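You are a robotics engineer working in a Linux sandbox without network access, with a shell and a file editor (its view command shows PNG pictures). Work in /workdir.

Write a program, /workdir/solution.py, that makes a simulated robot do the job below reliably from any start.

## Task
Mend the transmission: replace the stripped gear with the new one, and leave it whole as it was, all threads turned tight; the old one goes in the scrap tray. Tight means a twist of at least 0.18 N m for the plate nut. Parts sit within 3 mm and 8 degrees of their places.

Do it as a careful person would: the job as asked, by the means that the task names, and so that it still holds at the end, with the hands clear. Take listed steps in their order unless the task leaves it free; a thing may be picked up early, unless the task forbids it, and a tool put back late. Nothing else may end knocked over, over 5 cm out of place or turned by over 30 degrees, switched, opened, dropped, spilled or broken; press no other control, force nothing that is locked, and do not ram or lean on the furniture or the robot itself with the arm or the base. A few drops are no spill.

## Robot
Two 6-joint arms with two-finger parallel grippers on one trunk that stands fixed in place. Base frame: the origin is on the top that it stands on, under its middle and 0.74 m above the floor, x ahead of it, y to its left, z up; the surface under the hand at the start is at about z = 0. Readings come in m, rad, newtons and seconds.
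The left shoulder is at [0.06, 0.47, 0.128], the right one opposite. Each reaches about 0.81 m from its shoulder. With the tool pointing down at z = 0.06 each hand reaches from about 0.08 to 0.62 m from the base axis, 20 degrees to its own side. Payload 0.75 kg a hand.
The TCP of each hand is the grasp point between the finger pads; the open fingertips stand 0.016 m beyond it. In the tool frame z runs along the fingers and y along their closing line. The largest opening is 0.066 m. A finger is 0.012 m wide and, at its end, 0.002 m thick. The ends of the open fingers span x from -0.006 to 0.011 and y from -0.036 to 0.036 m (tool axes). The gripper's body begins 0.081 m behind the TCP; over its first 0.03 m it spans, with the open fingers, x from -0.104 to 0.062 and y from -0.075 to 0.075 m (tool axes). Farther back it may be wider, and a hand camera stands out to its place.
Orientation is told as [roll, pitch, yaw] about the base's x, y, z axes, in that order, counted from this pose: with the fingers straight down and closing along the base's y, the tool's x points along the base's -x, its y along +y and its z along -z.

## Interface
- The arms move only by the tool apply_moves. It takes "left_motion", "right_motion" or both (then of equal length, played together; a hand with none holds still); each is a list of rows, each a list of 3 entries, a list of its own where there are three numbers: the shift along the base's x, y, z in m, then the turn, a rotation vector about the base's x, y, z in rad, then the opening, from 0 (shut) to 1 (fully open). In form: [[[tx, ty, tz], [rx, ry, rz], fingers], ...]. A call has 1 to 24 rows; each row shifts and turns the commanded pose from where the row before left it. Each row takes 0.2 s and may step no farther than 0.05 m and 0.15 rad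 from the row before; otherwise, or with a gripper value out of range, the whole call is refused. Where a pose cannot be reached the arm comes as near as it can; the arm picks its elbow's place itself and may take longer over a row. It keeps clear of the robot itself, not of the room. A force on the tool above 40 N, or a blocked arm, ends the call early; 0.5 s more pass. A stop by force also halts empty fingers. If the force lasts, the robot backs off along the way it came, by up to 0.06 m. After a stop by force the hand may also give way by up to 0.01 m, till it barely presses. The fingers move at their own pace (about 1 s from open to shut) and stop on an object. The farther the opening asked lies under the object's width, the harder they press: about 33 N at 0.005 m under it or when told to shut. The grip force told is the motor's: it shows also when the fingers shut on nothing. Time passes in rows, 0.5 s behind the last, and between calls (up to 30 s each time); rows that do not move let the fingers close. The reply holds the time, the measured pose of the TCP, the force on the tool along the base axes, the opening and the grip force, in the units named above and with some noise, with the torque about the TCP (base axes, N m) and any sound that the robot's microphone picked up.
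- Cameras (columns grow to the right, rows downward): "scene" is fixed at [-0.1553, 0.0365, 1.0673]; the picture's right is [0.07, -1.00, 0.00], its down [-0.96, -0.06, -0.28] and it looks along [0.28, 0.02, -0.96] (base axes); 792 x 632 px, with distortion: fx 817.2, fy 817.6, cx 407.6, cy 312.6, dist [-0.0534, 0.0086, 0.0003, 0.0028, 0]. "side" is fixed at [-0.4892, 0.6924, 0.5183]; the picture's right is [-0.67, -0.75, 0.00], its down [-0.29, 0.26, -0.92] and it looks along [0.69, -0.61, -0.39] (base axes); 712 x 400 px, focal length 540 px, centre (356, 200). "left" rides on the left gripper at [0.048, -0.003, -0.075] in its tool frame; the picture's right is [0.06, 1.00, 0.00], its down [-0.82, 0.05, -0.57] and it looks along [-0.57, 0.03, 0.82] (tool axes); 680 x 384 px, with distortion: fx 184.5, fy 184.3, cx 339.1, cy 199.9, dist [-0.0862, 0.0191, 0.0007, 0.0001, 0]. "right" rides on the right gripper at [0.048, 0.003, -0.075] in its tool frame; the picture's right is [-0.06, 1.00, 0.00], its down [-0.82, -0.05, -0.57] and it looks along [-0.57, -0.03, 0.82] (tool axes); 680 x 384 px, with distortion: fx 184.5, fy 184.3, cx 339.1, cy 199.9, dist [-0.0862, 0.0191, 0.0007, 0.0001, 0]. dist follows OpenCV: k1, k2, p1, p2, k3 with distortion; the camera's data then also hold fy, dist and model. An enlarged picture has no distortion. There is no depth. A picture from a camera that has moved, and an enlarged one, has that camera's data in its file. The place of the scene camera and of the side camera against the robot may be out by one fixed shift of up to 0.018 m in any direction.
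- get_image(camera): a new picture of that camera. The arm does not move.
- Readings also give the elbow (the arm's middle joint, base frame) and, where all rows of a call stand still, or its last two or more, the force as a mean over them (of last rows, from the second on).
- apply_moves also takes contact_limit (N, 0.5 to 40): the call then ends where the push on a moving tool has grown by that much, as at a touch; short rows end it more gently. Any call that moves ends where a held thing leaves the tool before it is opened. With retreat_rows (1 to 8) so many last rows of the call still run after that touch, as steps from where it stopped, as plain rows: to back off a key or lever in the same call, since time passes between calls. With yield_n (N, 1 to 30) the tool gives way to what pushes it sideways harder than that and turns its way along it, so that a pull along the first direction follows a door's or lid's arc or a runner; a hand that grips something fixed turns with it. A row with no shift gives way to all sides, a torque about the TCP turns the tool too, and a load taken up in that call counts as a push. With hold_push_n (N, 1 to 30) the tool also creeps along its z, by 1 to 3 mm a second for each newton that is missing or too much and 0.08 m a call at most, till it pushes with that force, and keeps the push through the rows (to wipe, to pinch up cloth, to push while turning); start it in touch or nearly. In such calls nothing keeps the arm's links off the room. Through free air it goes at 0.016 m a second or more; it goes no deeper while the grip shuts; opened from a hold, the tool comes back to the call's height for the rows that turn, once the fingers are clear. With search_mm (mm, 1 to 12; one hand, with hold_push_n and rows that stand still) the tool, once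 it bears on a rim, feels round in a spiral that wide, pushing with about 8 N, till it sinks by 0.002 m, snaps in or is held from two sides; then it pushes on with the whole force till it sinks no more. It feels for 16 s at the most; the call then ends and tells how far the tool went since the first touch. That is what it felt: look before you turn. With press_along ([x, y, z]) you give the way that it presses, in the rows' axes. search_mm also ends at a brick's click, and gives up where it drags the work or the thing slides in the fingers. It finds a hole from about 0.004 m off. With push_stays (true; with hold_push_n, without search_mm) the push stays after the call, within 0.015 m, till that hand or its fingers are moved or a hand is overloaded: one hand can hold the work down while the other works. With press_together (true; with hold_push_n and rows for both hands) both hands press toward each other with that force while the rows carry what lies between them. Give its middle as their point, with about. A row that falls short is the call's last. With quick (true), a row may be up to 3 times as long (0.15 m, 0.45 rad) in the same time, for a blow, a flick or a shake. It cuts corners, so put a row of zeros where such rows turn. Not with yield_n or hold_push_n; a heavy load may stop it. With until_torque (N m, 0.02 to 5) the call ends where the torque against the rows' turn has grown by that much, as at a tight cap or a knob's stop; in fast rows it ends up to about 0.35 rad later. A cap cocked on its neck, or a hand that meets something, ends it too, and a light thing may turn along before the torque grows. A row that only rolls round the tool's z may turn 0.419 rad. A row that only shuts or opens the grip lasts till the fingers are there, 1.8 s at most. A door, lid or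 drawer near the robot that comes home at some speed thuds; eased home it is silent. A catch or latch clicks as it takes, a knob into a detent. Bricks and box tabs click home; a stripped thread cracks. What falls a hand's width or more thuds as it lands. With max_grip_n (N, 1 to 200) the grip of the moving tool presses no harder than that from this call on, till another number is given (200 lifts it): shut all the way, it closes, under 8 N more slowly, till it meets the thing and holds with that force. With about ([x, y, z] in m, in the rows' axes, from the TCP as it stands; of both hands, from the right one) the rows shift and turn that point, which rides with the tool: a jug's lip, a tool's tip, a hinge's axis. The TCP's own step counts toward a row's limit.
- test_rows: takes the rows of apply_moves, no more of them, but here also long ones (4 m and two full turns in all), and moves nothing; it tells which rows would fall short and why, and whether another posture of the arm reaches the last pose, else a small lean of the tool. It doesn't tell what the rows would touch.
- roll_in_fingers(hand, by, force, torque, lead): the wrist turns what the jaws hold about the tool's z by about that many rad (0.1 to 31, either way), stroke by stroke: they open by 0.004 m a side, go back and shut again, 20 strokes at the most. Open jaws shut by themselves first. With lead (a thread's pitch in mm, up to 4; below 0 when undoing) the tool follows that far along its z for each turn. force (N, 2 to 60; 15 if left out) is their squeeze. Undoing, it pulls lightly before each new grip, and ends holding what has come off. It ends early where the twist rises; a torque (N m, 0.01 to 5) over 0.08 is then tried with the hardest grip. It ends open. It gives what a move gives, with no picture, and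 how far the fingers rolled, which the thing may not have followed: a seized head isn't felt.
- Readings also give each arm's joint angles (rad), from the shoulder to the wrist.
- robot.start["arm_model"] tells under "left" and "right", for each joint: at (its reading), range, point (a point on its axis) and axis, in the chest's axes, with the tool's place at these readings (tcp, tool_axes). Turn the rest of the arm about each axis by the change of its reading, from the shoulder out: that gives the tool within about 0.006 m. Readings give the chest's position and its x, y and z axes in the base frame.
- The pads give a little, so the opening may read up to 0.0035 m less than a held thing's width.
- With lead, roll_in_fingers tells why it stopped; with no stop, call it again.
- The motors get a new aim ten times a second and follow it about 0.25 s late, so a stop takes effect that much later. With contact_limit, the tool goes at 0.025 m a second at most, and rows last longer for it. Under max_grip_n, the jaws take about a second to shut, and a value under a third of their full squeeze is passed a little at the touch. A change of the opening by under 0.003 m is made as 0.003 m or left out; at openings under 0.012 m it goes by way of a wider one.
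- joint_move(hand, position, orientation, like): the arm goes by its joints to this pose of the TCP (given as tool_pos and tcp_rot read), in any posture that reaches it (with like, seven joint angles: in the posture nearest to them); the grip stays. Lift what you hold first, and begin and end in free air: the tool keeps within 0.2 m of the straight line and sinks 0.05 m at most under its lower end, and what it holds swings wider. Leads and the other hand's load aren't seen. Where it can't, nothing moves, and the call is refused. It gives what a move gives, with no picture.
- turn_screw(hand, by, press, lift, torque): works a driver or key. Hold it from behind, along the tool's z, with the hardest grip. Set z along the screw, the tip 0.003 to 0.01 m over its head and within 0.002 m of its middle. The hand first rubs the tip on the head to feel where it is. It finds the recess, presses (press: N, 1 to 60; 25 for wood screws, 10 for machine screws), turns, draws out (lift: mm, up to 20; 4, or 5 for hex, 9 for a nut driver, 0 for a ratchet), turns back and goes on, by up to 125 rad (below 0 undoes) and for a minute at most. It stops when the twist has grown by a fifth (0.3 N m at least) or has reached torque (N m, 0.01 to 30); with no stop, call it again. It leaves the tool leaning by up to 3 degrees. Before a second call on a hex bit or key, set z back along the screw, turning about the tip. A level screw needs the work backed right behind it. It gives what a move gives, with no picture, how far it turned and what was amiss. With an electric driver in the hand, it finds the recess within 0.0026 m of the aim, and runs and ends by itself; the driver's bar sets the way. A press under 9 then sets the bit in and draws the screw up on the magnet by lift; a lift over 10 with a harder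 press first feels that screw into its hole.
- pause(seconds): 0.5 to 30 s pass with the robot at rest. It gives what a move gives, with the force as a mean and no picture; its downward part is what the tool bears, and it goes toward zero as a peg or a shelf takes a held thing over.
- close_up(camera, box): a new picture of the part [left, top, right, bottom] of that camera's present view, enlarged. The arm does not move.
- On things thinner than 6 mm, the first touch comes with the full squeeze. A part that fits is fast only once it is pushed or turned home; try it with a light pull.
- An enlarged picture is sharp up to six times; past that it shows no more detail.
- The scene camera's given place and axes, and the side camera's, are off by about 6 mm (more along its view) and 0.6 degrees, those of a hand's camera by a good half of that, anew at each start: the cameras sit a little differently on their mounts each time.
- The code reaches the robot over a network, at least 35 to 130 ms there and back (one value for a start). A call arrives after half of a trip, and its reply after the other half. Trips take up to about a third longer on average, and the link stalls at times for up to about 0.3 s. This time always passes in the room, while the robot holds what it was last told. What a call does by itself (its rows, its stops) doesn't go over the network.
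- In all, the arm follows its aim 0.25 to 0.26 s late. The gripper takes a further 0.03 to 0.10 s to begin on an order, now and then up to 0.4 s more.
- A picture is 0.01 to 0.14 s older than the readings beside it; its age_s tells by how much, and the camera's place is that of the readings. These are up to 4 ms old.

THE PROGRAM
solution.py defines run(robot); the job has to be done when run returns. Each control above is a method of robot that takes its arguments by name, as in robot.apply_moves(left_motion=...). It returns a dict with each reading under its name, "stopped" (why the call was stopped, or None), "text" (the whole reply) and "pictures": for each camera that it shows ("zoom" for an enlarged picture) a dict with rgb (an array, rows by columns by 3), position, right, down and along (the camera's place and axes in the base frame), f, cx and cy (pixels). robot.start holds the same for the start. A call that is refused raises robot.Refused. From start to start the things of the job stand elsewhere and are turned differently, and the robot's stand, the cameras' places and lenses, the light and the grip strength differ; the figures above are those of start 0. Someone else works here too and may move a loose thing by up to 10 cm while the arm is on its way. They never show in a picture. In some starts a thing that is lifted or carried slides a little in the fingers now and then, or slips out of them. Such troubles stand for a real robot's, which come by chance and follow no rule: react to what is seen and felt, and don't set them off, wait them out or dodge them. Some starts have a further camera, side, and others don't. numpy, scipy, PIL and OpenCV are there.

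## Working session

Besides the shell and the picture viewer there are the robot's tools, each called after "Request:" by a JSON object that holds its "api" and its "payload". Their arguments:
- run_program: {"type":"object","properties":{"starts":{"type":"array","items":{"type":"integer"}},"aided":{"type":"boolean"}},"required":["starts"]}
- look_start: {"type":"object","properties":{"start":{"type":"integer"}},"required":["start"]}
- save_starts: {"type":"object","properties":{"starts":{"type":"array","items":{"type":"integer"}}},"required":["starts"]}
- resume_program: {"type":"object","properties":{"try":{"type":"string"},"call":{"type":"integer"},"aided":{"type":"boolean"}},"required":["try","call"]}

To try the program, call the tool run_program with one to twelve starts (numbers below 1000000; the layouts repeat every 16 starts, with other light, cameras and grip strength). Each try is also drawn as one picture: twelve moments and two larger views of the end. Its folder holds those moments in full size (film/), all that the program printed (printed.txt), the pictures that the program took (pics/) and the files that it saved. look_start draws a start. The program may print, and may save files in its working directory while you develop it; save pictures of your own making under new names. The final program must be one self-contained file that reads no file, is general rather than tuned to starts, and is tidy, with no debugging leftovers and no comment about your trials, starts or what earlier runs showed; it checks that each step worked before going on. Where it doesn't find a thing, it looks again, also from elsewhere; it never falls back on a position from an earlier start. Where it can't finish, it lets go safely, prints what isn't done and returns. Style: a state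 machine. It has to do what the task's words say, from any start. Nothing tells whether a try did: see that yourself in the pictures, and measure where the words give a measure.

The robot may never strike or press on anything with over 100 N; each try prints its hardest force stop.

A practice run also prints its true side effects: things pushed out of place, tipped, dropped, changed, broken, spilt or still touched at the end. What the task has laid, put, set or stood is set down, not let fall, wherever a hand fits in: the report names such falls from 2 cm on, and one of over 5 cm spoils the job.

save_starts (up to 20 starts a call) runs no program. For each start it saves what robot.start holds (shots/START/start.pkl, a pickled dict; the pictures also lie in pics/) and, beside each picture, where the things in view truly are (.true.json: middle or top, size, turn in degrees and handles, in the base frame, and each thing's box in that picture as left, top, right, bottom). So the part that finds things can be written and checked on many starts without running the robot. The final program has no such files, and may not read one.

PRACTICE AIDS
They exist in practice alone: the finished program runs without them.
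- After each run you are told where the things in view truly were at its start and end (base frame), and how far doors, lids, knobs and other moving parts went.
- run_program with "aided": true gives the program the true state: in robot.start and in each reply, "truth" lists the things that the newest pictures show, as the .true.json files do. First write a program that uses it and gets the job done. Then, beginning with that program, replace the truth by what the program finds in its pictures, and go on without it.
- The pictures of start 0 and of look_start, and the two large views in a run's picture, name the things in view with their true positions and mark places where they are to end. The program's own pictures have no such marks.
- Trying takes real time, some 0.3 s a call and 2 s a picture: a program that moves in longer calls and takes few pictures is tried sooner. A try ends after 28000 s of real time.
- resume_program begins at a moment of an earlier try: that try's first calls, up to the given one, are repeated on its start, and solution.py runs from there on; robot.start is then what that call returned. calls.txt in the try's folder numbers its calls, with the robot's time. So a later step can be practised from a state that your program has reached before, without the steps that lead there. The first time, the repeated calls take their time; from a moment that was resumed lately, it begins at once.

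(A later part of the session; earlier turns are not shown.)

```bash
cd /workdir && grep -n "DROP\|=====\|!!!!!\|sight_held\|pose_on_rig\|sight_lying" runs/045_start180/log.txt | cut -c1-200 | sed -n 14,200p
```

```text
40:282     sight_held plate True share 0.91 n 202 strain 0.2 fits 1 1.2s grasp [-1.1 -0.  17.6] [  0.4   0.1 -90.1] change [ 0.2  0.1 -0.2  0.   0.4  0. ]
44:DROP -3 0 7
48:!!!!! 288 check_grasp probe drop (-3, 0, 7)
49:===== 288 recover plate
51:===== 289 choose plate
52:===== 289 find plate
55:292     pose_on_rig plate True share 0.85 n 203 strain 11.6 fits 12 3.8s proud 19.5 [ -4.8 -23.7  13.7] [-4.  -0.4 19.5]
56:===== 292 choose plate
57:===== 292 grip_on_rig plate
60:295     pose_on_rig plate True share 0.85 n 204 strain 11.4 fits 12 5.6s proud 19.5 [ -4.8 -23.7  13.5] [-3.7  0.1 19.5]
69:===== 303 lift_off plate
74:===== 307 check_grasp plate
75:308     sight_held plate True share 0.84 n 185 strain 59.3 fits 1 1.0s grasp [-0.8 -2.7  8.1] [ -0.4 -24.3 -90.6] change [ 3.9 -0.3 -0.6  2.6  0.4 -0.8]
76:===== 308 shed plate
90:===== 321 choose plate
91:===== 321 find plate
94:325     sight_lying plate True share 0.93 n 265 strain 0.7 fits 1 1.9s moved [-0.2  0.   0.4] [-0.04 -0.01 -0.  ] at [  58.3 -226.2    0. ] -1.6 off [-0.3  0.4  0. ]
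95:===== 325 choose plate
96:===== 325 pick_up plate
99:329     sight_lying plate True share 0.90 n 225 strain 0.4 fits 1 1.8s moved [-0.1 -0.2 -0.3] [ 0.    0.08 -0.  ] at [  57.1 -227.2    0. ] -1.4 off [-1.3 -0.9  0. ]
101:331     sight_lying plate True share 0.99 n 190 strain 0.2 fits 1 1.6s moved [-0.   0.  -0.1] [0.   0.01 0.  ] at [  56.4 -227.3    0. ] -1.3 off [-0.7 -0.2  0. ]
106:!!!!! 335 pick_up the right arm was stopped: stopped in row 4 (right hand): the held thing left the tool; the commanded pose is now the measured one
107:===== 335 recover plate
112:===== 339 choose plate
113:===== 339 find plate
115:342     sight_lying plate True share 0.93 n 265 strain 0.3 fits 1 2.4s moved [-0.   0.   0.2] [-0.01 -0.02  0.01] at [  57.6 -227.6    0. ] -1.9 off [-0.3 -0.3  0. ]
116:===== 342 choose plate
117:===== 342 pick_up plate
120:346     sight_lying plate True share 0.89 n 225 strain 0.2 fits 1 1.0s moved [-0.  -0.  -0.2] [-0.    0.05  0.01] at [  56.3 -227.9    0. ] -1.7 off [-1.4 -0.3  0. ]
122:348     sight_lying plate True share 0.99 n 189 strain 0.4 fits 1 1.1s moved [ 0.   0.1 -0.1] [ 0.01  0.01 -0.  ] at [  56.2 -227.5    0. ] -1.7 off [-0.1  0.4  0. ]
127:===== 352 check_grasp plate
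128:353     sight_held plate True share 0.93 n 207 strain 0.6 fits 1 1.0s grasp [-0.8  0.  17.6] [  0.3   0.6 -89.9] change [ 0.3  0.4  0.3  0.  -0.2  0.1]
136:DROP 5 0 -12
140:!!!!! 363 check_grasp probe drop (5, 0, -12)
141:===== 363 recover plate
143:===== 364 choose plate
144:===== 364 find plate
147:367     pose_on_rig plate True share 0.85 n 205 strain 13.4 fits 12 8.7s proud 13.3 [-14.   15.5 -16.9] [ 5.6 -1.4 13.3]
148:===== 367 choose plate
149:===== 367 grip_on_rig plate
152:370     pose_on_rig plate True share 0.87 n 208 strain 12.9 fits 12 4.8s proud 14.2 [-13.9  15.3 -16.8] [ 5.2 -1.7 14.2]
161:===== 378 lift_off plate
165:===== 381 check_grasp plate
166:382     sight_held plate False share 0.40 n 93 strain 15.2 fits 9 1.3s grasp [ 0.3  0.  13.2] [-13.9  15.4 -89.9] change [0. 0. 0. 0. 0. 0.]
167:===== 382 shed plate
181:===== 395 choose plate
182:===== 395 find plate
185:399     sight_lying plate True share 0.92 n 262 strain 0.4 fits 1 1.0s moved [ 0.  -0.   0.4] [-0.   -0.04  0.01] at [  56.3 -224.2    0. ] 1.7 off [-0.4  0.7  0. ]
186:===== 399 choose plate
187:===== 399 pick_up plate
190:403     sight_lying plate True share 0.90 n 229 strain 0.5 fits 1 0.9s moved [-0.   0.  -0.2] [-0.    0.06  0.01] at [  55.  -224.2    0. ] 1.9 off [-1.3 -0.   0. ]
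192:405     sight_lying plate True share 0.99 n 189 strain 0.2 fits 1 0.8s moved [ 0.  0. -0.] [ 0.01  0.01 -0.01] at [  54.5 -224.7    0. ] 1.9 off [-0.4 -0.5  0. ]
197:===== 409 check_grasp plate
198:410     sight_held plate True share 0.93 n 206 strain 0.5 fits 1 0.8s grasp [-0.4  0.  17.5] [  0.2   0.5 -90. ] change [ 0.3  0.3  0.1 -0.   0.5  0.1]
208:DROP -2 0 3
212:!!!!! 422 check_grasp probe drop (-2, 0, 3)
213:===== 422 recover plate
215:===== 423 choose plate
216:===== 423 find plate
219:426     pose_on_rig plate True share 0.87 n 206 strain 7.9 fits 12 2.1s proud 20.0 [ -1.5 -21.6   5.6] [-1.4 -0.4 20. ]
220:===== 426 choose plate
221:===== 426 grip_on_rig plate
224:429     pose_on_rig plate True share 0.85 n 202 strain 7.8 fits 12 2.1s proud 19.8 [ -1.6 -21.5   5.5] [-1.3 -0.4 19.8]
230:===== 434 lift_off plate
234:===== 437 check_grasp plate
235:438     sight_held plate True share 0.86 n 189 strain 25.6 fits 1 0.8s grasp [-1.3 -2.5  9.3] [ -1.3 -21.4 -89.9] change [ 0.2  0.3  0.5  2.5  1.1 -0.4]
236:===== 438 shed plate
251:===== 452 choose plate
252:===== 452 find plate
255:456     sight_lying plate True share 0.92 n 261 strain 0.3 fits 1 1.0s moved [-0.1  0.   0.3] [-0.02 -0.03  0.  ] at [  60.7 -221.4    0. ] -0.8 off [0.3 0.4 0. ]
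256:===== 456 choose plate
257:===== 456 pick_up plate
260:460     sight_lying plate True share 0.91 n 226 strain 0.2 fits 1 0.8s moved [-0.1  0.  -0.2] [-0.01  0.03 -0.  ] at [  59.1 -221.7    0. ] -0.4 off [-1.7 -0.3  0. ]
262:462     sight_lying plate True share 1.00 n 191 strain 0.4 fits 1 0.8s moved [ 0.   0.1 -0.1] [ 0.01  0.01 -0.01] at [  58.8 -221.5    0. ] -0.5 off [-0.3  0.2  0. ]
267:===== 466 check_grasp plate
268:467     sight_held plate True share 0.93 n 206 strain 0.6 fits 1 0.8s grasp [-0.   0.  18.3] [  0.3   0.4 -89.4] change [ 0.5  0.2  0.1 -0.   0.1  0.2]
273:DROP 2 1 -5
277:!!!!! 474 check_grasp probe drop (2, 1, -5)
278:===== 474 recover plate
280:===== 475 choose plate
281:===== 475 find plate
284:478     pose_on_rig plate True share 0.89 n 211 strain 10.0 fits 12 2.2s proud 19.8 [-3.4 23.2 -7.1] [ 2.9  0.3 19.8]
285:===== 478 choose plate
286:===== 478 grip_on_rig plate
289:481     pose_on_rig plate True share 0.89 n 213 strain 9.8 fits 12 2.2s proud 19.8 [-3.4 23.1 -7. ] [ 2.6  0.3 19.8]
295:===== 486 lift_off plate
299:===== 489 check_grasp plate
300:490     sight_held plate True share 0.82 n 181 strain 31.4 fits 1 0.9s grasp [-0.9  2.4  9.9] [ -1.4  23.8 -90.2] change [ 2.2  0.7 -0.6 -2.   0.2 -1.5]
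301:===== 490 shed plate
315:===== 503 choose plate
316:===== 503 find plate
319:507     sight_lying plate True share 0.93 n 263 strain 0.3 fits 1 1.0s moved [-0.1 -0.   0.3] [-0.03 -0.02 -0.01] at [  54.6 -221.6    0. ] -0.3 off [-0.3  0.4  0. ]
320:===== 507 choose plate
321:===== 507 pick_up plate
324:511     sight_lying plate True share 0.89 n 228 strain 0.3 fits 1 0.8s moved [-0.  -0.1 -0.2] [ 0.    0.06 -0.01] at [  53.3 -221.5    0. ] 0.1 off [-1.3  0.1  0. ]
326:513     sight_lying plate True share 0.98 n 188 strain 0.2 fits 1 0.8s moved [-0. -0. -0.] [0.   0.02 0.  ] at [  53.  -221.6    0. ] 0.1 off [-0.4 -0.1  0. ]
331:===== 517 check_grasp plate
332:518     sight_held plate True share 0.93 n 205 strain 0.3 fits 1 0.9s grasp [-0.1 -0.  17.5] [  0.2   0.1 -90.3] change [ 0.2  0.3  0.1  0.  -0.   0.1]
343:DROP 4 0 0
347:!!!!! 531 check_grasp probe drop (4, 0, 0)
348:===== 531 recover plate
350:===== 532 choose plate
351:===== 532 find plate
354:535     pose_on_rig plate True share 0.90 n 197 strain 1.7 fits 1 1.8s proud 0.0 [ 0.2 -0.1  1.2] [-0.5 -0.2  0. ]
355:===== 535 choose plate
356:===== 535 grip_on_rig plate
359:538     pose_on_rig plate True share 0.86 n 191 strain 0.4 fits 1 0.8s proud 0.4 [-0.  -0.1  1.4] [-0.2 -0.2  0.4]
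368:===== 546 lift_off plate
374:===== 551 check_grasp plate
375:552     sight_held plate True share 0.92 n 204 strain 1.0 fits 1 0.8s grasp [ 0.2 -0.1 16. ] [  0.1   0.1 -90.3] change [-0.   0.2 -0.1  0.1 -0.5  1. ]
382:DROP -3 -10 0
386:!!!!! 561 check_grasp probe drop (-3, -10, 0)
387:===== 561 recover plate
389:===== 562 choose plate
390:===== 562 find plate
393:565     pose_on_rig plate False share 0.42 n 94 strain 5.0 fits 95 9.6s proud None [ 0.2 -0.2  1.5] [-0.7  0.3 28.6]
395:568     sight_lying plate True share 0.87 n 214 strain 0.4 fits 1 1.1s moved [ 0. -0. -0.] [0.01 0.01 0.01] at [68.2 48.9  0. ] 10.0 off [-0.1  0.3  0. ]
398:572     sight_lying plate True share 0.90 n 256 strain 0.1 fits 1 1.0s moved [-0.1 -0.1  0.3] [-0.02 -0.   -0.01] at [66.6 47.2  0. ] 10.0 off [ 0.4 -1.7  0. ]
399:===== 572 choose plate
400:===== 572 pick_up plate
407:!!!!! 582 pick_up the plate lies too near the robot
408:===== 582 recover plate
409:===== 582 choose plate
410:===== 582 pick_up plate
418:!!!!! 593 pick_up the plate lies too near the robot
419:===== 593 recover plate
420:===== 593 choose plate
421:===== 593 pick_up plate
429:!!!!! 604 pick_up the plate lies too near the robot
430:===== 604 recover plate
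```

View /workdir/runs/045_start180/film.png

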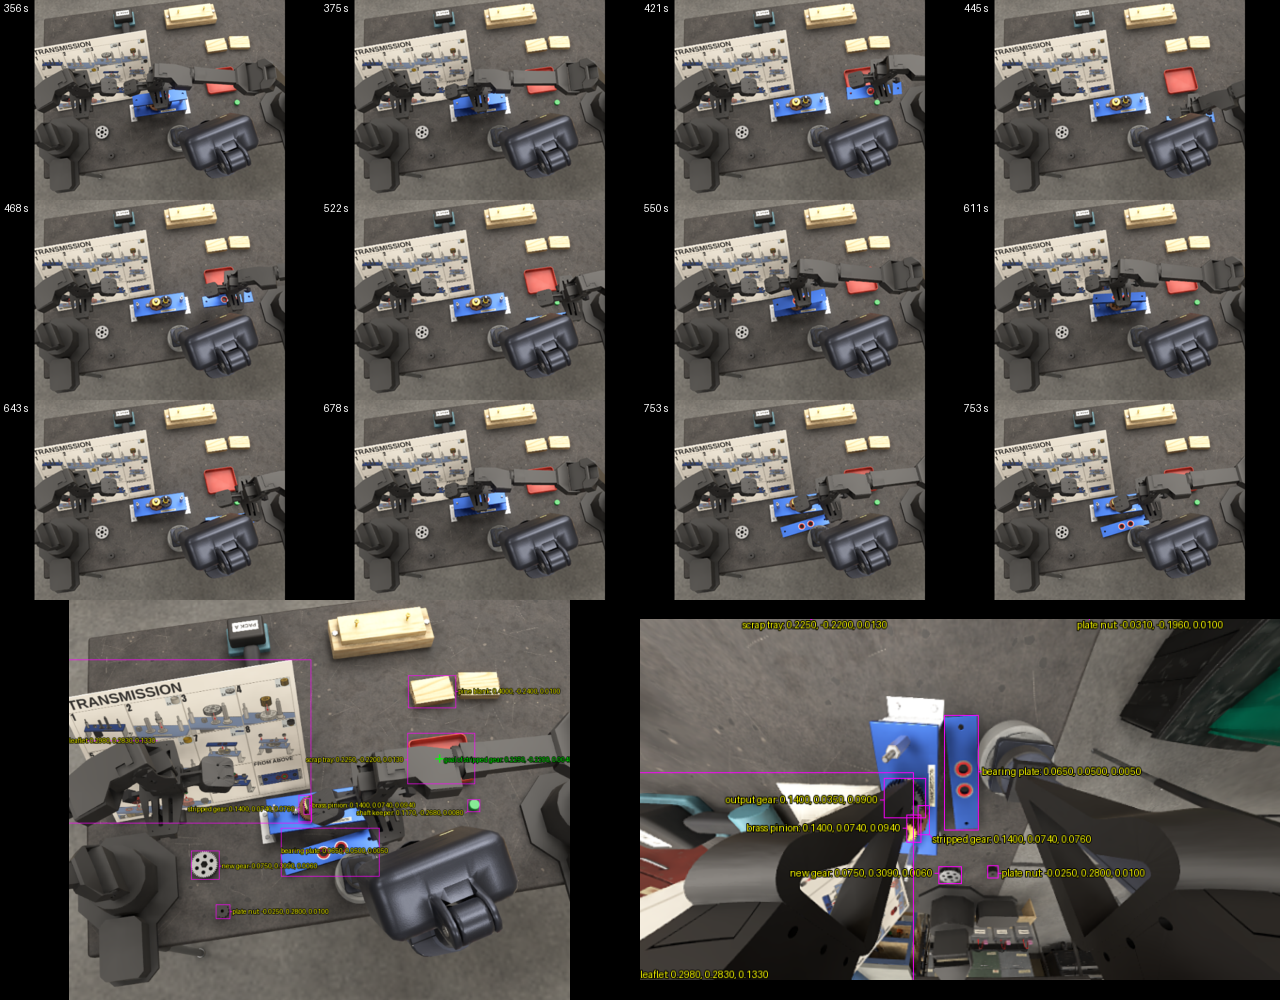

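```bash
cd /workdir && ./mk.sh final && awk 'length>120 {print FILENAME": "FNR}' solution.py; grep -n -i "debug\|trial\|pickle\|open(\|truth\|start [0-9]" solution.py; python3 -m pyflakes solution.py 2>/dev/null; cat src/a_vision.py
```

```text
1739 solution.py
"""Mends the transmission: takes it apart, scraps the stripped gear, and builds it up again with the new one.

The hand cameras find each thing by fitting a model of its edges, and the same fits correct the
soft arms' own pose. The job itself is the state machine Job, at the end of this file.
"""
from dataclasses import dataclass
from itertools import product

import cv2
import numpy as np
from scipy.spatial.transform import Rotation

MM, DEG = 1e-3, np.pi / 180
EX, EY, EZ = np.eye(3)


# --------------------------------------------------------------------------- poses

def frame(p=(0, 0, 0), R=np.eye(3)):
    T = np.eye(4)
    T[:3, :3], T[:3, 3] = R, p
    return T


def rot(w):
    return Rotation.from_rotvec(w).as_matrix()


def rotvec(R):
    return Rotation.from_matrix(R[:3, :3]).as_rotvec()


def upright(p, yaw=0.0):
    return frame(p, rot(yaw * EZ))


def yaw_of(T):
    return np.arctan2(T[1, 0], T[0, 0])


def inv(T):
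    return frame(-T[:3, :3].T @ T[:3, 3], T[:3, :3].T)


def apply(T, points):
    return np.asarray(points, float) @ T[:3, :3].T + T[:3, 3]


def nudge(T, x):
    """T turned by x[:3] and shifted by x[3:] in its own axes."""
    return T @ frame(x[3:], rot(x[:3]))


def between(A, B):
    """The nudge that takes A to B."""
    D = inv(A) @ B
    return np.r_[rotvec(D), D[:3, 3]]


def shifted(T, d):
    return frame(T[:3, 3] + d, T[:3, :3])


def adjoint(T):
    """Maps a small nudge of the frame T into the axes and origin that T is given in."""
    R = T[:3, :3]
    return np.block([[R, np.zeros((3, 3))], [np.cross(T[:3, 3], R.T).T, R]])


def wrap(a, period=2 * np.pi):
    return (a + period / 2) % period - period / 2


def spread(turn, shift):
    """A pose covariance from standard deviations in degrees and millimetres."""
    return np.diag(np.r_[np.ones(3) * turn * DEG, np.ones(3) * shift * MM] ** 2)


# --------------------------------------------------------------------------- pictures

BLUE, RED, GREEN, YELLOW, LIGHT, DARK, ANY = range(7)


def channels(rgb):
    """How blue, red, green, yellow, light and dark each pixel is; glare counts toward green and yellow."""
    r, g, b = np.moveaxis(np.maximum(rgb, 0), -1, 0)
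    total = r + g + b + 30
    light = np.log(total) / 3
    return np.stack([1.5 * (b - r) / total, 1.5 * (r - np.maximum(g, b)) / total,
                     3 * (g - np.maximum(r, b)) / total + light, 2.5 * (np.minimum(r, g) - b) / total + light,
                     light, -light], -1)


class View:
    """A picture with its camera. Points are given in the camera's axes."""

    def __init__(self, picture):
        self.rgb = picture["rgb"].astype(np.float32)
        self.size = np.array(self.rgb.shape[1::-1])
        u, _, vt = np.linalg.svd(np.array([picture[k] for k in ("right", "down", "along")]).T)
        self.told = frame(picture["position"], u @ vt)
        self.pose = self.told
        self.f = np.array([picture["f"], picture.get("fy", picture["f"])])
        self.centre = np.array([picture["cx"], picture["cy"]]) - 0.5
        self.dist = picture.get("dist")
        self.covered = np.zeros(self.rgb.shape[:2], np.uint8)

    def project(self, Q):
        xy = Q[..., :2] / np.maximum(Q[..., 2:], 1e-3)
        if self.dist is not None:
            k1, k2, p1, p2, k3 = self.dist
            x, y = xy[..., 0], xy[..., 1]
            r2 = x * x + y * y
            bent = np.minimum(r2, 9.0)
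            xy = xy * (1 + bent * (k1 + bent * (k2 + bent * k3)))[..., None] + np.stack(
                [2 * p1 * x * y + p2 * (r2 + 2 * x * x), p1 * (r2 + 2 * y * y) + 2 * p2 * x * y], -1)
        return xy * self.f + self.centre

    def pixel(self, points):
        return self.project(apply(inv(self.pose), points))

    def sample(self, uv, image=None, how=cv2.INTER_CUBIC):
        uv = uv.astype(np.float32)
        return cv2.remap(self.rgb if image is None else image, uv[..., 0], uv[..., 1], how,
                         borderMode=cv2.BORDER_REPLICATE)

    def shows(self, uv, margin=3):
        inside = ((uv > margin) & (uv < self.size - 1 - margin)).all(-1)
        u, v = np.moveaxis(uv.clip(0, self.size - 1).round().astype(int), -1, 0)
        return inside & (self.covered[v, u] == 0)

    def on_level(self, centre, n, step):
        """The picture laid flat round a point, n pixels to each side, and where it shows anything."""
        s = np.arange(-n, n + 1) * step
        Q = apply(inv(self.pose), centre + np.stack(np.broadcast_arrays(s, s[:, None], 0), -1))
        uv = self.project(Q)
        fine = self.f[0] * step / np.linalg.norm(Q[n, n])
        smooth = cv2.GaussianBlur(self.rgb, (0, 0), max(0.5 * fine, 0.3))
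        return self.sample(uv, smooth, cv2.INTER_LINEAR), self.shows(uv) & (Q[..., 2] > 0.02)

    def box_round(self, points, grow=0):
        """The part of the picture that holds these points; None if they lie outside."""
        uv = self.pixel(points)
        low, high = np.maximum(uv.min(0) - grow, 0), np.minimum(uv.max(0) + grow, self.size)
        return [int(x) for x in (*low, *high)] if (high - low).min() > 12 else None

    def cover(self, Q, grow=3):
        """Marks the hull of these points as hidden."""
        Q = Q[Q[:, 2] > 0.005]
        if len(Q):
            hull = cv2.convexHull(self.project(Q).clip(-2e4, 2e4).astype(np.int32))
            cv2.fillConvexPoly(self.covered, hull, 1)
            cv2.polylines(self.covered, [hull], True, 1, 2 * grow + 1)


# --------------------------------------------------------------------------- edge models
# An edge model has a row for each point on an edge: the point, the edge's direction, a
# direction toward the edge's inner side, and the channel that is higher on that side.

ALIKE = 25  # so many points on the edges tell as much as one independent pixel


def line(a, b, inward, channel, n):
    a, b = np.array(a, float), np.array(b, float)
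    t = (np.arange(n)[:, None] + 0.5) / n
    return np.c_[a + t * (b - a), np.tile(np.r_[(b - a) / np.linalg.norm(b - a), inward, channel], (n, 1))]


def circle(centre, r, channel, n=32, side=1, arc=(0, 2 * np.pi)):
    a = arc[0] + (np.arange(n) + 0.5) / n * (arc[1] - arc[0])
    out = np.c_[np.cos(a), np.sin(a), 0 * a]
    return np.c_[centre + r * out, np.cross(EZ, out), -side * out, np.full(n, channel)]


def polygon(corners, channel, n, side=1):
    """The outline of a level polygon whose corners run anticlockwise."""
    sides = np.roll(corners, -1, 0) - corners
    t = 0.12 + 0.76 * (np.arange(n)[:, None] + 0.5) / n
    points = (corners[:, None] + t * sides[:, None]).reshape(-1, 3)
    along = np.repeat(sides / np.linalg.norm(sides, axis=1, keepdims=True), n, 0)
    return np.c_[points, along, side * np.cross(EZ, along), np.full(len(points), channel)]


def ring(centre, r, n, phase=0.0):
    a = phase + np.arange(n) * 2 * np.pi / n
    return centre + np.c_[r * np.cos(a), r * np.sin(a), 0 * a]


def moved(T, edges):
    R = T[:3, :3].T
    return np.c_[apply(T, edges[:, :3]), edges[:, 3:6] @ R, edges[:, 6:9] @ R, edges[:, 9]]


def unhidden(edges, eye, posts=(), boxes=()):
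    """The edges not hidden by upright cylinders (x, y, r, foot, top) or boxes (low, high)."""
    P = edges[:, :3]
    d = eye - P + 1e-9
    hidden = np.zeros(len(P), bool)
    for x, y, r, foot, top in posts:
        t0, t1 = ((foot - P[:, 2]) / d[:, 2]).clip(0.002), (top - P[:, 2]) / d[:, 2]
        q = P[:, :2] - [x, y]
        t = (-(q * d[:, :2]).sum(1) / (d[:, :2] ** 2).sum(1)).clip(t0, np.maximum(t0, t1))
        hidden |= (t1 > t0) & (np.linalg.norm(q + t[:, None] * d[:, :2], axis=1) < r)
    for low, high in boxes:
        a, b = (low - P) / d, (high - P) / d
        hidden |= np.maximum(np.minimum(a, b).max(1), 0.003) < np.maximum(a, b).min(1)
    return edges[~hidden]


def in_picture(view, pose, edges):
    """Pixels of the edge points, with their directions and outward normals in the picture."""
    Q = moved(pose, edges)
    uv = view.project(Q[:, :3])
    along = view.project(Q[:, :3] + 1e-4 * Q[:, 3:6]) - uv
    along /= np.linalg.norm(along, axis=1, keepdims=True) + 1e-12
    normal = np.c_[-along[:, 1], along[:, 0]]
    inward = view.project(Q[:, :3] + 1e-4 * Q[:, 6:9]) - uv
    return uv, along, -normal * np.sign((normal * inward).sum(1) + 1e-12)[:, None]


def find_edges(view, uv, along, normal, channel, reach):
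    """For each point, how far along its normal the picture shows that kind of edge (or NaN)."""
    s = np.arange(-np.ceil(reach) - 2, np.ceil(reach) + 2.01, 0.5)
    across = uv[:, None] + s[None, :, None] * normal[:, None]
    profile = sum(view.sample(across + k * along[:, None]) for k in (-1, 0, 1)) / 3
    slope = np.linalg.norm(profile[:, 2:] - profile[:, :-2], axis=2)[:, 2:-2]
    level = channels(profile)
    step = level[:, :-6] - level[:, 6:]
    step = np.concatenate([step, np.abs(step).max(-1, keepdims=True)], -1)
    step = np.take_along_axis(step, channel[:, None, None], 2)[..., 0]
    s = s[3:-3]
    peak = np.zeros(slope.shape, bool)
    peak[:, 1:-1] = (slope[:, 1:-1] >= slope[:, :-2]) & (slope[:, 1:-1] > slope[:, 2:])
    score = np.where(peak & (step > 0.02), np.sqrt(step.clip(0, 0.25) * slope), 0)
    score = score * np.exp(-0.5 * (s / reach) ** 2)
    i, k = np.arange(len(uv)), score.argmax(1).clip(1, len(s) - 2)
    a, b, c = slope[i, k - 1], slope[i, k], slope[i, k + 1]
    return np.where(score[i, k] > 0, s[k] + 0.25 * (a - c) / np.minimum(a - 2 * b + c, -1e-6), np.nan)


class Fit:
    """A model's pose in a camera's axes, refined on the picture's edges from a first guess.

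    model(eye) gives the edges that show from the point eye. The prior is a pose and its
    covariance. Afterwards share tells what part of the edges was found where it should be.
    """

    def __init__(self, view, model, prior, cov, guess=None, reaches=(6, 4, 3, 2, 2)):
        self.view, self.prior, self.pose = view, prior, prior if guess is None else guess
        self.share, self.count, self.info = 0.0, 0, np.zeros((6, 6))
        self.stiffness = stiffness = np.linalg.inv(cov)
        for reach in reaches:
            edges = model(inv(self.pose)[:3, 3])
            uv, along, normal = in_picture(view, self.pose, edges)
            seen = view.shows(uv)
            self.edges = edges = edges[seen]
            if len(edges) < 8:
                self.share, self.count = 0.0, 0
                break
            offset = find_edges(view, uv[seen], along[seen], normal[seen], edges[:, 9].astype(int), reach)
            ok = ~np.isnan(offset)
            P, n = edges[ok, :3], normal[seen][ok]
            target = uv[seen][ok] + offset[ok, None] * n
            for _ in range(3):
                Q = apply(self.pose, P)
                miss = ((view.project(Q) - target) * n).sum(1)
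                g = np.c_[n * view.f, -(n * view.f * Q[:, :2]).sum(1) / Q[:, 2]] / Q[:, 2:] @ self.pose[:3, :3]
                J = np.c_[np.cross(P, g), g]
                weight = (1 + (miss / (0.35 * reach)) ** 2) ** -2
                self.info = J.T @ (weight[:, None] * J)
                pull = J.T @ (weight * miss) + stiffness @ between(prior, self.pose)
                self.pose = nudge(self.pose, -np.linalg.solve(self.info + stiffness, pull))
            self.good = np.zeros(len(edges), bool)
            self.good[ok] = np.abs(miss) < 0.35 * reaches[-1]
            self.count = int(self.good.sum())
            self.share = self.count / len(edges)
        off = between(prior, self.pose)
        self.strain = off @ stiffness @ off
        self.merit = self.count - 0.5 * len(self.edges) - self.strain

    def cautious(self):
        """The step from the prior and its covariance, given that the points on one edge err together."""
        cov = np.linalg.inv(self.info / ALIKE + self.stiffness)
        return cov @ (self.info + self.stiffness) @ between(self.prior, self.pose) / ALIKE, cov


def rough_pose(view, model, prior, cov, rng):
    """A pose drawn from a wide prior and narrowed down until the model's contrasts show."""
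    maps = channels(cv2.GaussianBlur(view.rgb, (0, 0), 1.0))
    mean, shape = np.zeros(6), cov
    for _ in range(12):
        pose = nudge(prior, mean)
        edges = model(inv(pose)[:3, 3])
        edges = edges[edges[:, 9] != ANY]
        if len(edges) < 8:
            break
        edges = edges[::max(1, len(edges) // 160)]
        normal, channel = in_picture(view, pose, edges)[2], edges[:, 9].astype(int)
        x = rng.multivariate_normal(mean, shape, 400, method="cholesky")
        points = np.einsum("kij,nj->kni", rot(x[:, :3]), edges[:, :3]) + x[:, None, 3:]
        uv = view.project(apply(prior, points))
        gap = np.clip(0.6 * np.median(((uv - uv.mean(0)) * normal).sum(-1).std(0)), 1.5, 12)
        inner, outer = (maps[p[..., 1], p[..., 0], channel] for p in (
            (uv + k * gap * normal).clip(0, view.size - 1).round().astype(int) for k in (-1, 1)))
        score = ((inner - outer).clip(-0.05, 0.25) * view.shows(uv)).sum(1)
        best = x[np.argsort(-score)[:30]]
        mean, shape = best.mean(0), 0.75 * np.cov(best.T) + 0.25 * shape
    return nudge(prior, mean)


def search_fit(view, model, prior, cov, enough, tries=6, **options):
    """The best of several fits: from the prior itself, then from rough searches round it."""
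    rng = np.random.default_rng(0)
    best = Fit(view, model, prior, cov, **options)
    for _ in range(tries):
        if best.share >= enough:
            break
        fit = Fit(view, model, prior, cov, rough_pose(view, model, prior, cov, rng), **options)
        if fit.merit > best.merit:
            best = fit
    return best


def sweep(view, edges, centre, half, step, turns, count):
    """The likeliest poses of a flat edge model within half of a centre on its level, best first."""
    level = edges[:, 2].mean() * EZ
    pad, n = int(np.hypot(*edges[:, :2].T).max() / step) + 2, int(half / step)
    rgb, shown = view.on_level(centre + level, n + pad, step)
    down, across = np.gradient(channels(cv2.GaussianBlur(rgb, (0, 0), 1.0)), axis=(0, 1))
    slope = (across + 1j * down).astype(np.complex64) * shown[..., None]
    slope /= np.abs(slope) + 0.012
    fields = [*np.moveaxis(slope, -1, 0).copy(), 0.75 * slope[..., LIGHT] ** 2 + 0.25 * slope[..., BLUE] ** 2]
    scores = np.zeros((len(turns), 2 * n + 1, 2 * n + 1), np.float32)
    for score, turn in zip(scores, turns):
        for row in moved(upright([0, 0, 0], turn), edges):
            (u, v), channel = (row[:2] / step).round().astype(int) + pad, int(row[9])
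            facing = complex(row[6], -row[7]) ** (2 if channel == ANY else 1)
            score += (fields[channel][v:v + 2 * n + 1, u:u + 2 * n + 1] * facing).real
    best, poses = scores.max(0), []
    for _ in range(count):
        v, u = np.unravel_index(best.argmax(), best.shape)
        poses.append(upright(centre + step * np.array([u - n, v - n, 0]), turns[scores[:, v, u].argmax()]))
        cv2.circle(best, (int(u), int(v)), max(pad // 3, 2), -1e9, -1)
    return poses


def polish(view, model, pose, half, turn):
    """The pose within half and turn of this one, on its level, at which a model's top face matches best."""
    edges = model(apply(inv(pose), view.pose[:3, 3]))
    if len(edges) < 8:
        return pose
    top = edges[edges[:, 2] > edges[:, 2].max() - 0.002]
    step = min(1.5 * DEG, 0.0008 / np.hypot(*top[:, :2].T).max())
    turns = yaw_of(pose) + step * np.arange(-int(turn / step), int(turn / step) + 1)
    return sweep(view, top, pose[:3, 3], half, 0.0004, turns, 1)[0]
```

```bash
cd /workdir && cp solution.py /tmp/solution_046.py && rm -rf /tmp/src_046 && cp -r src /tmp/src_046 && md5sum solution.py
```

```text
334721b239768c924a40405b4030cedf  solution.py
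```

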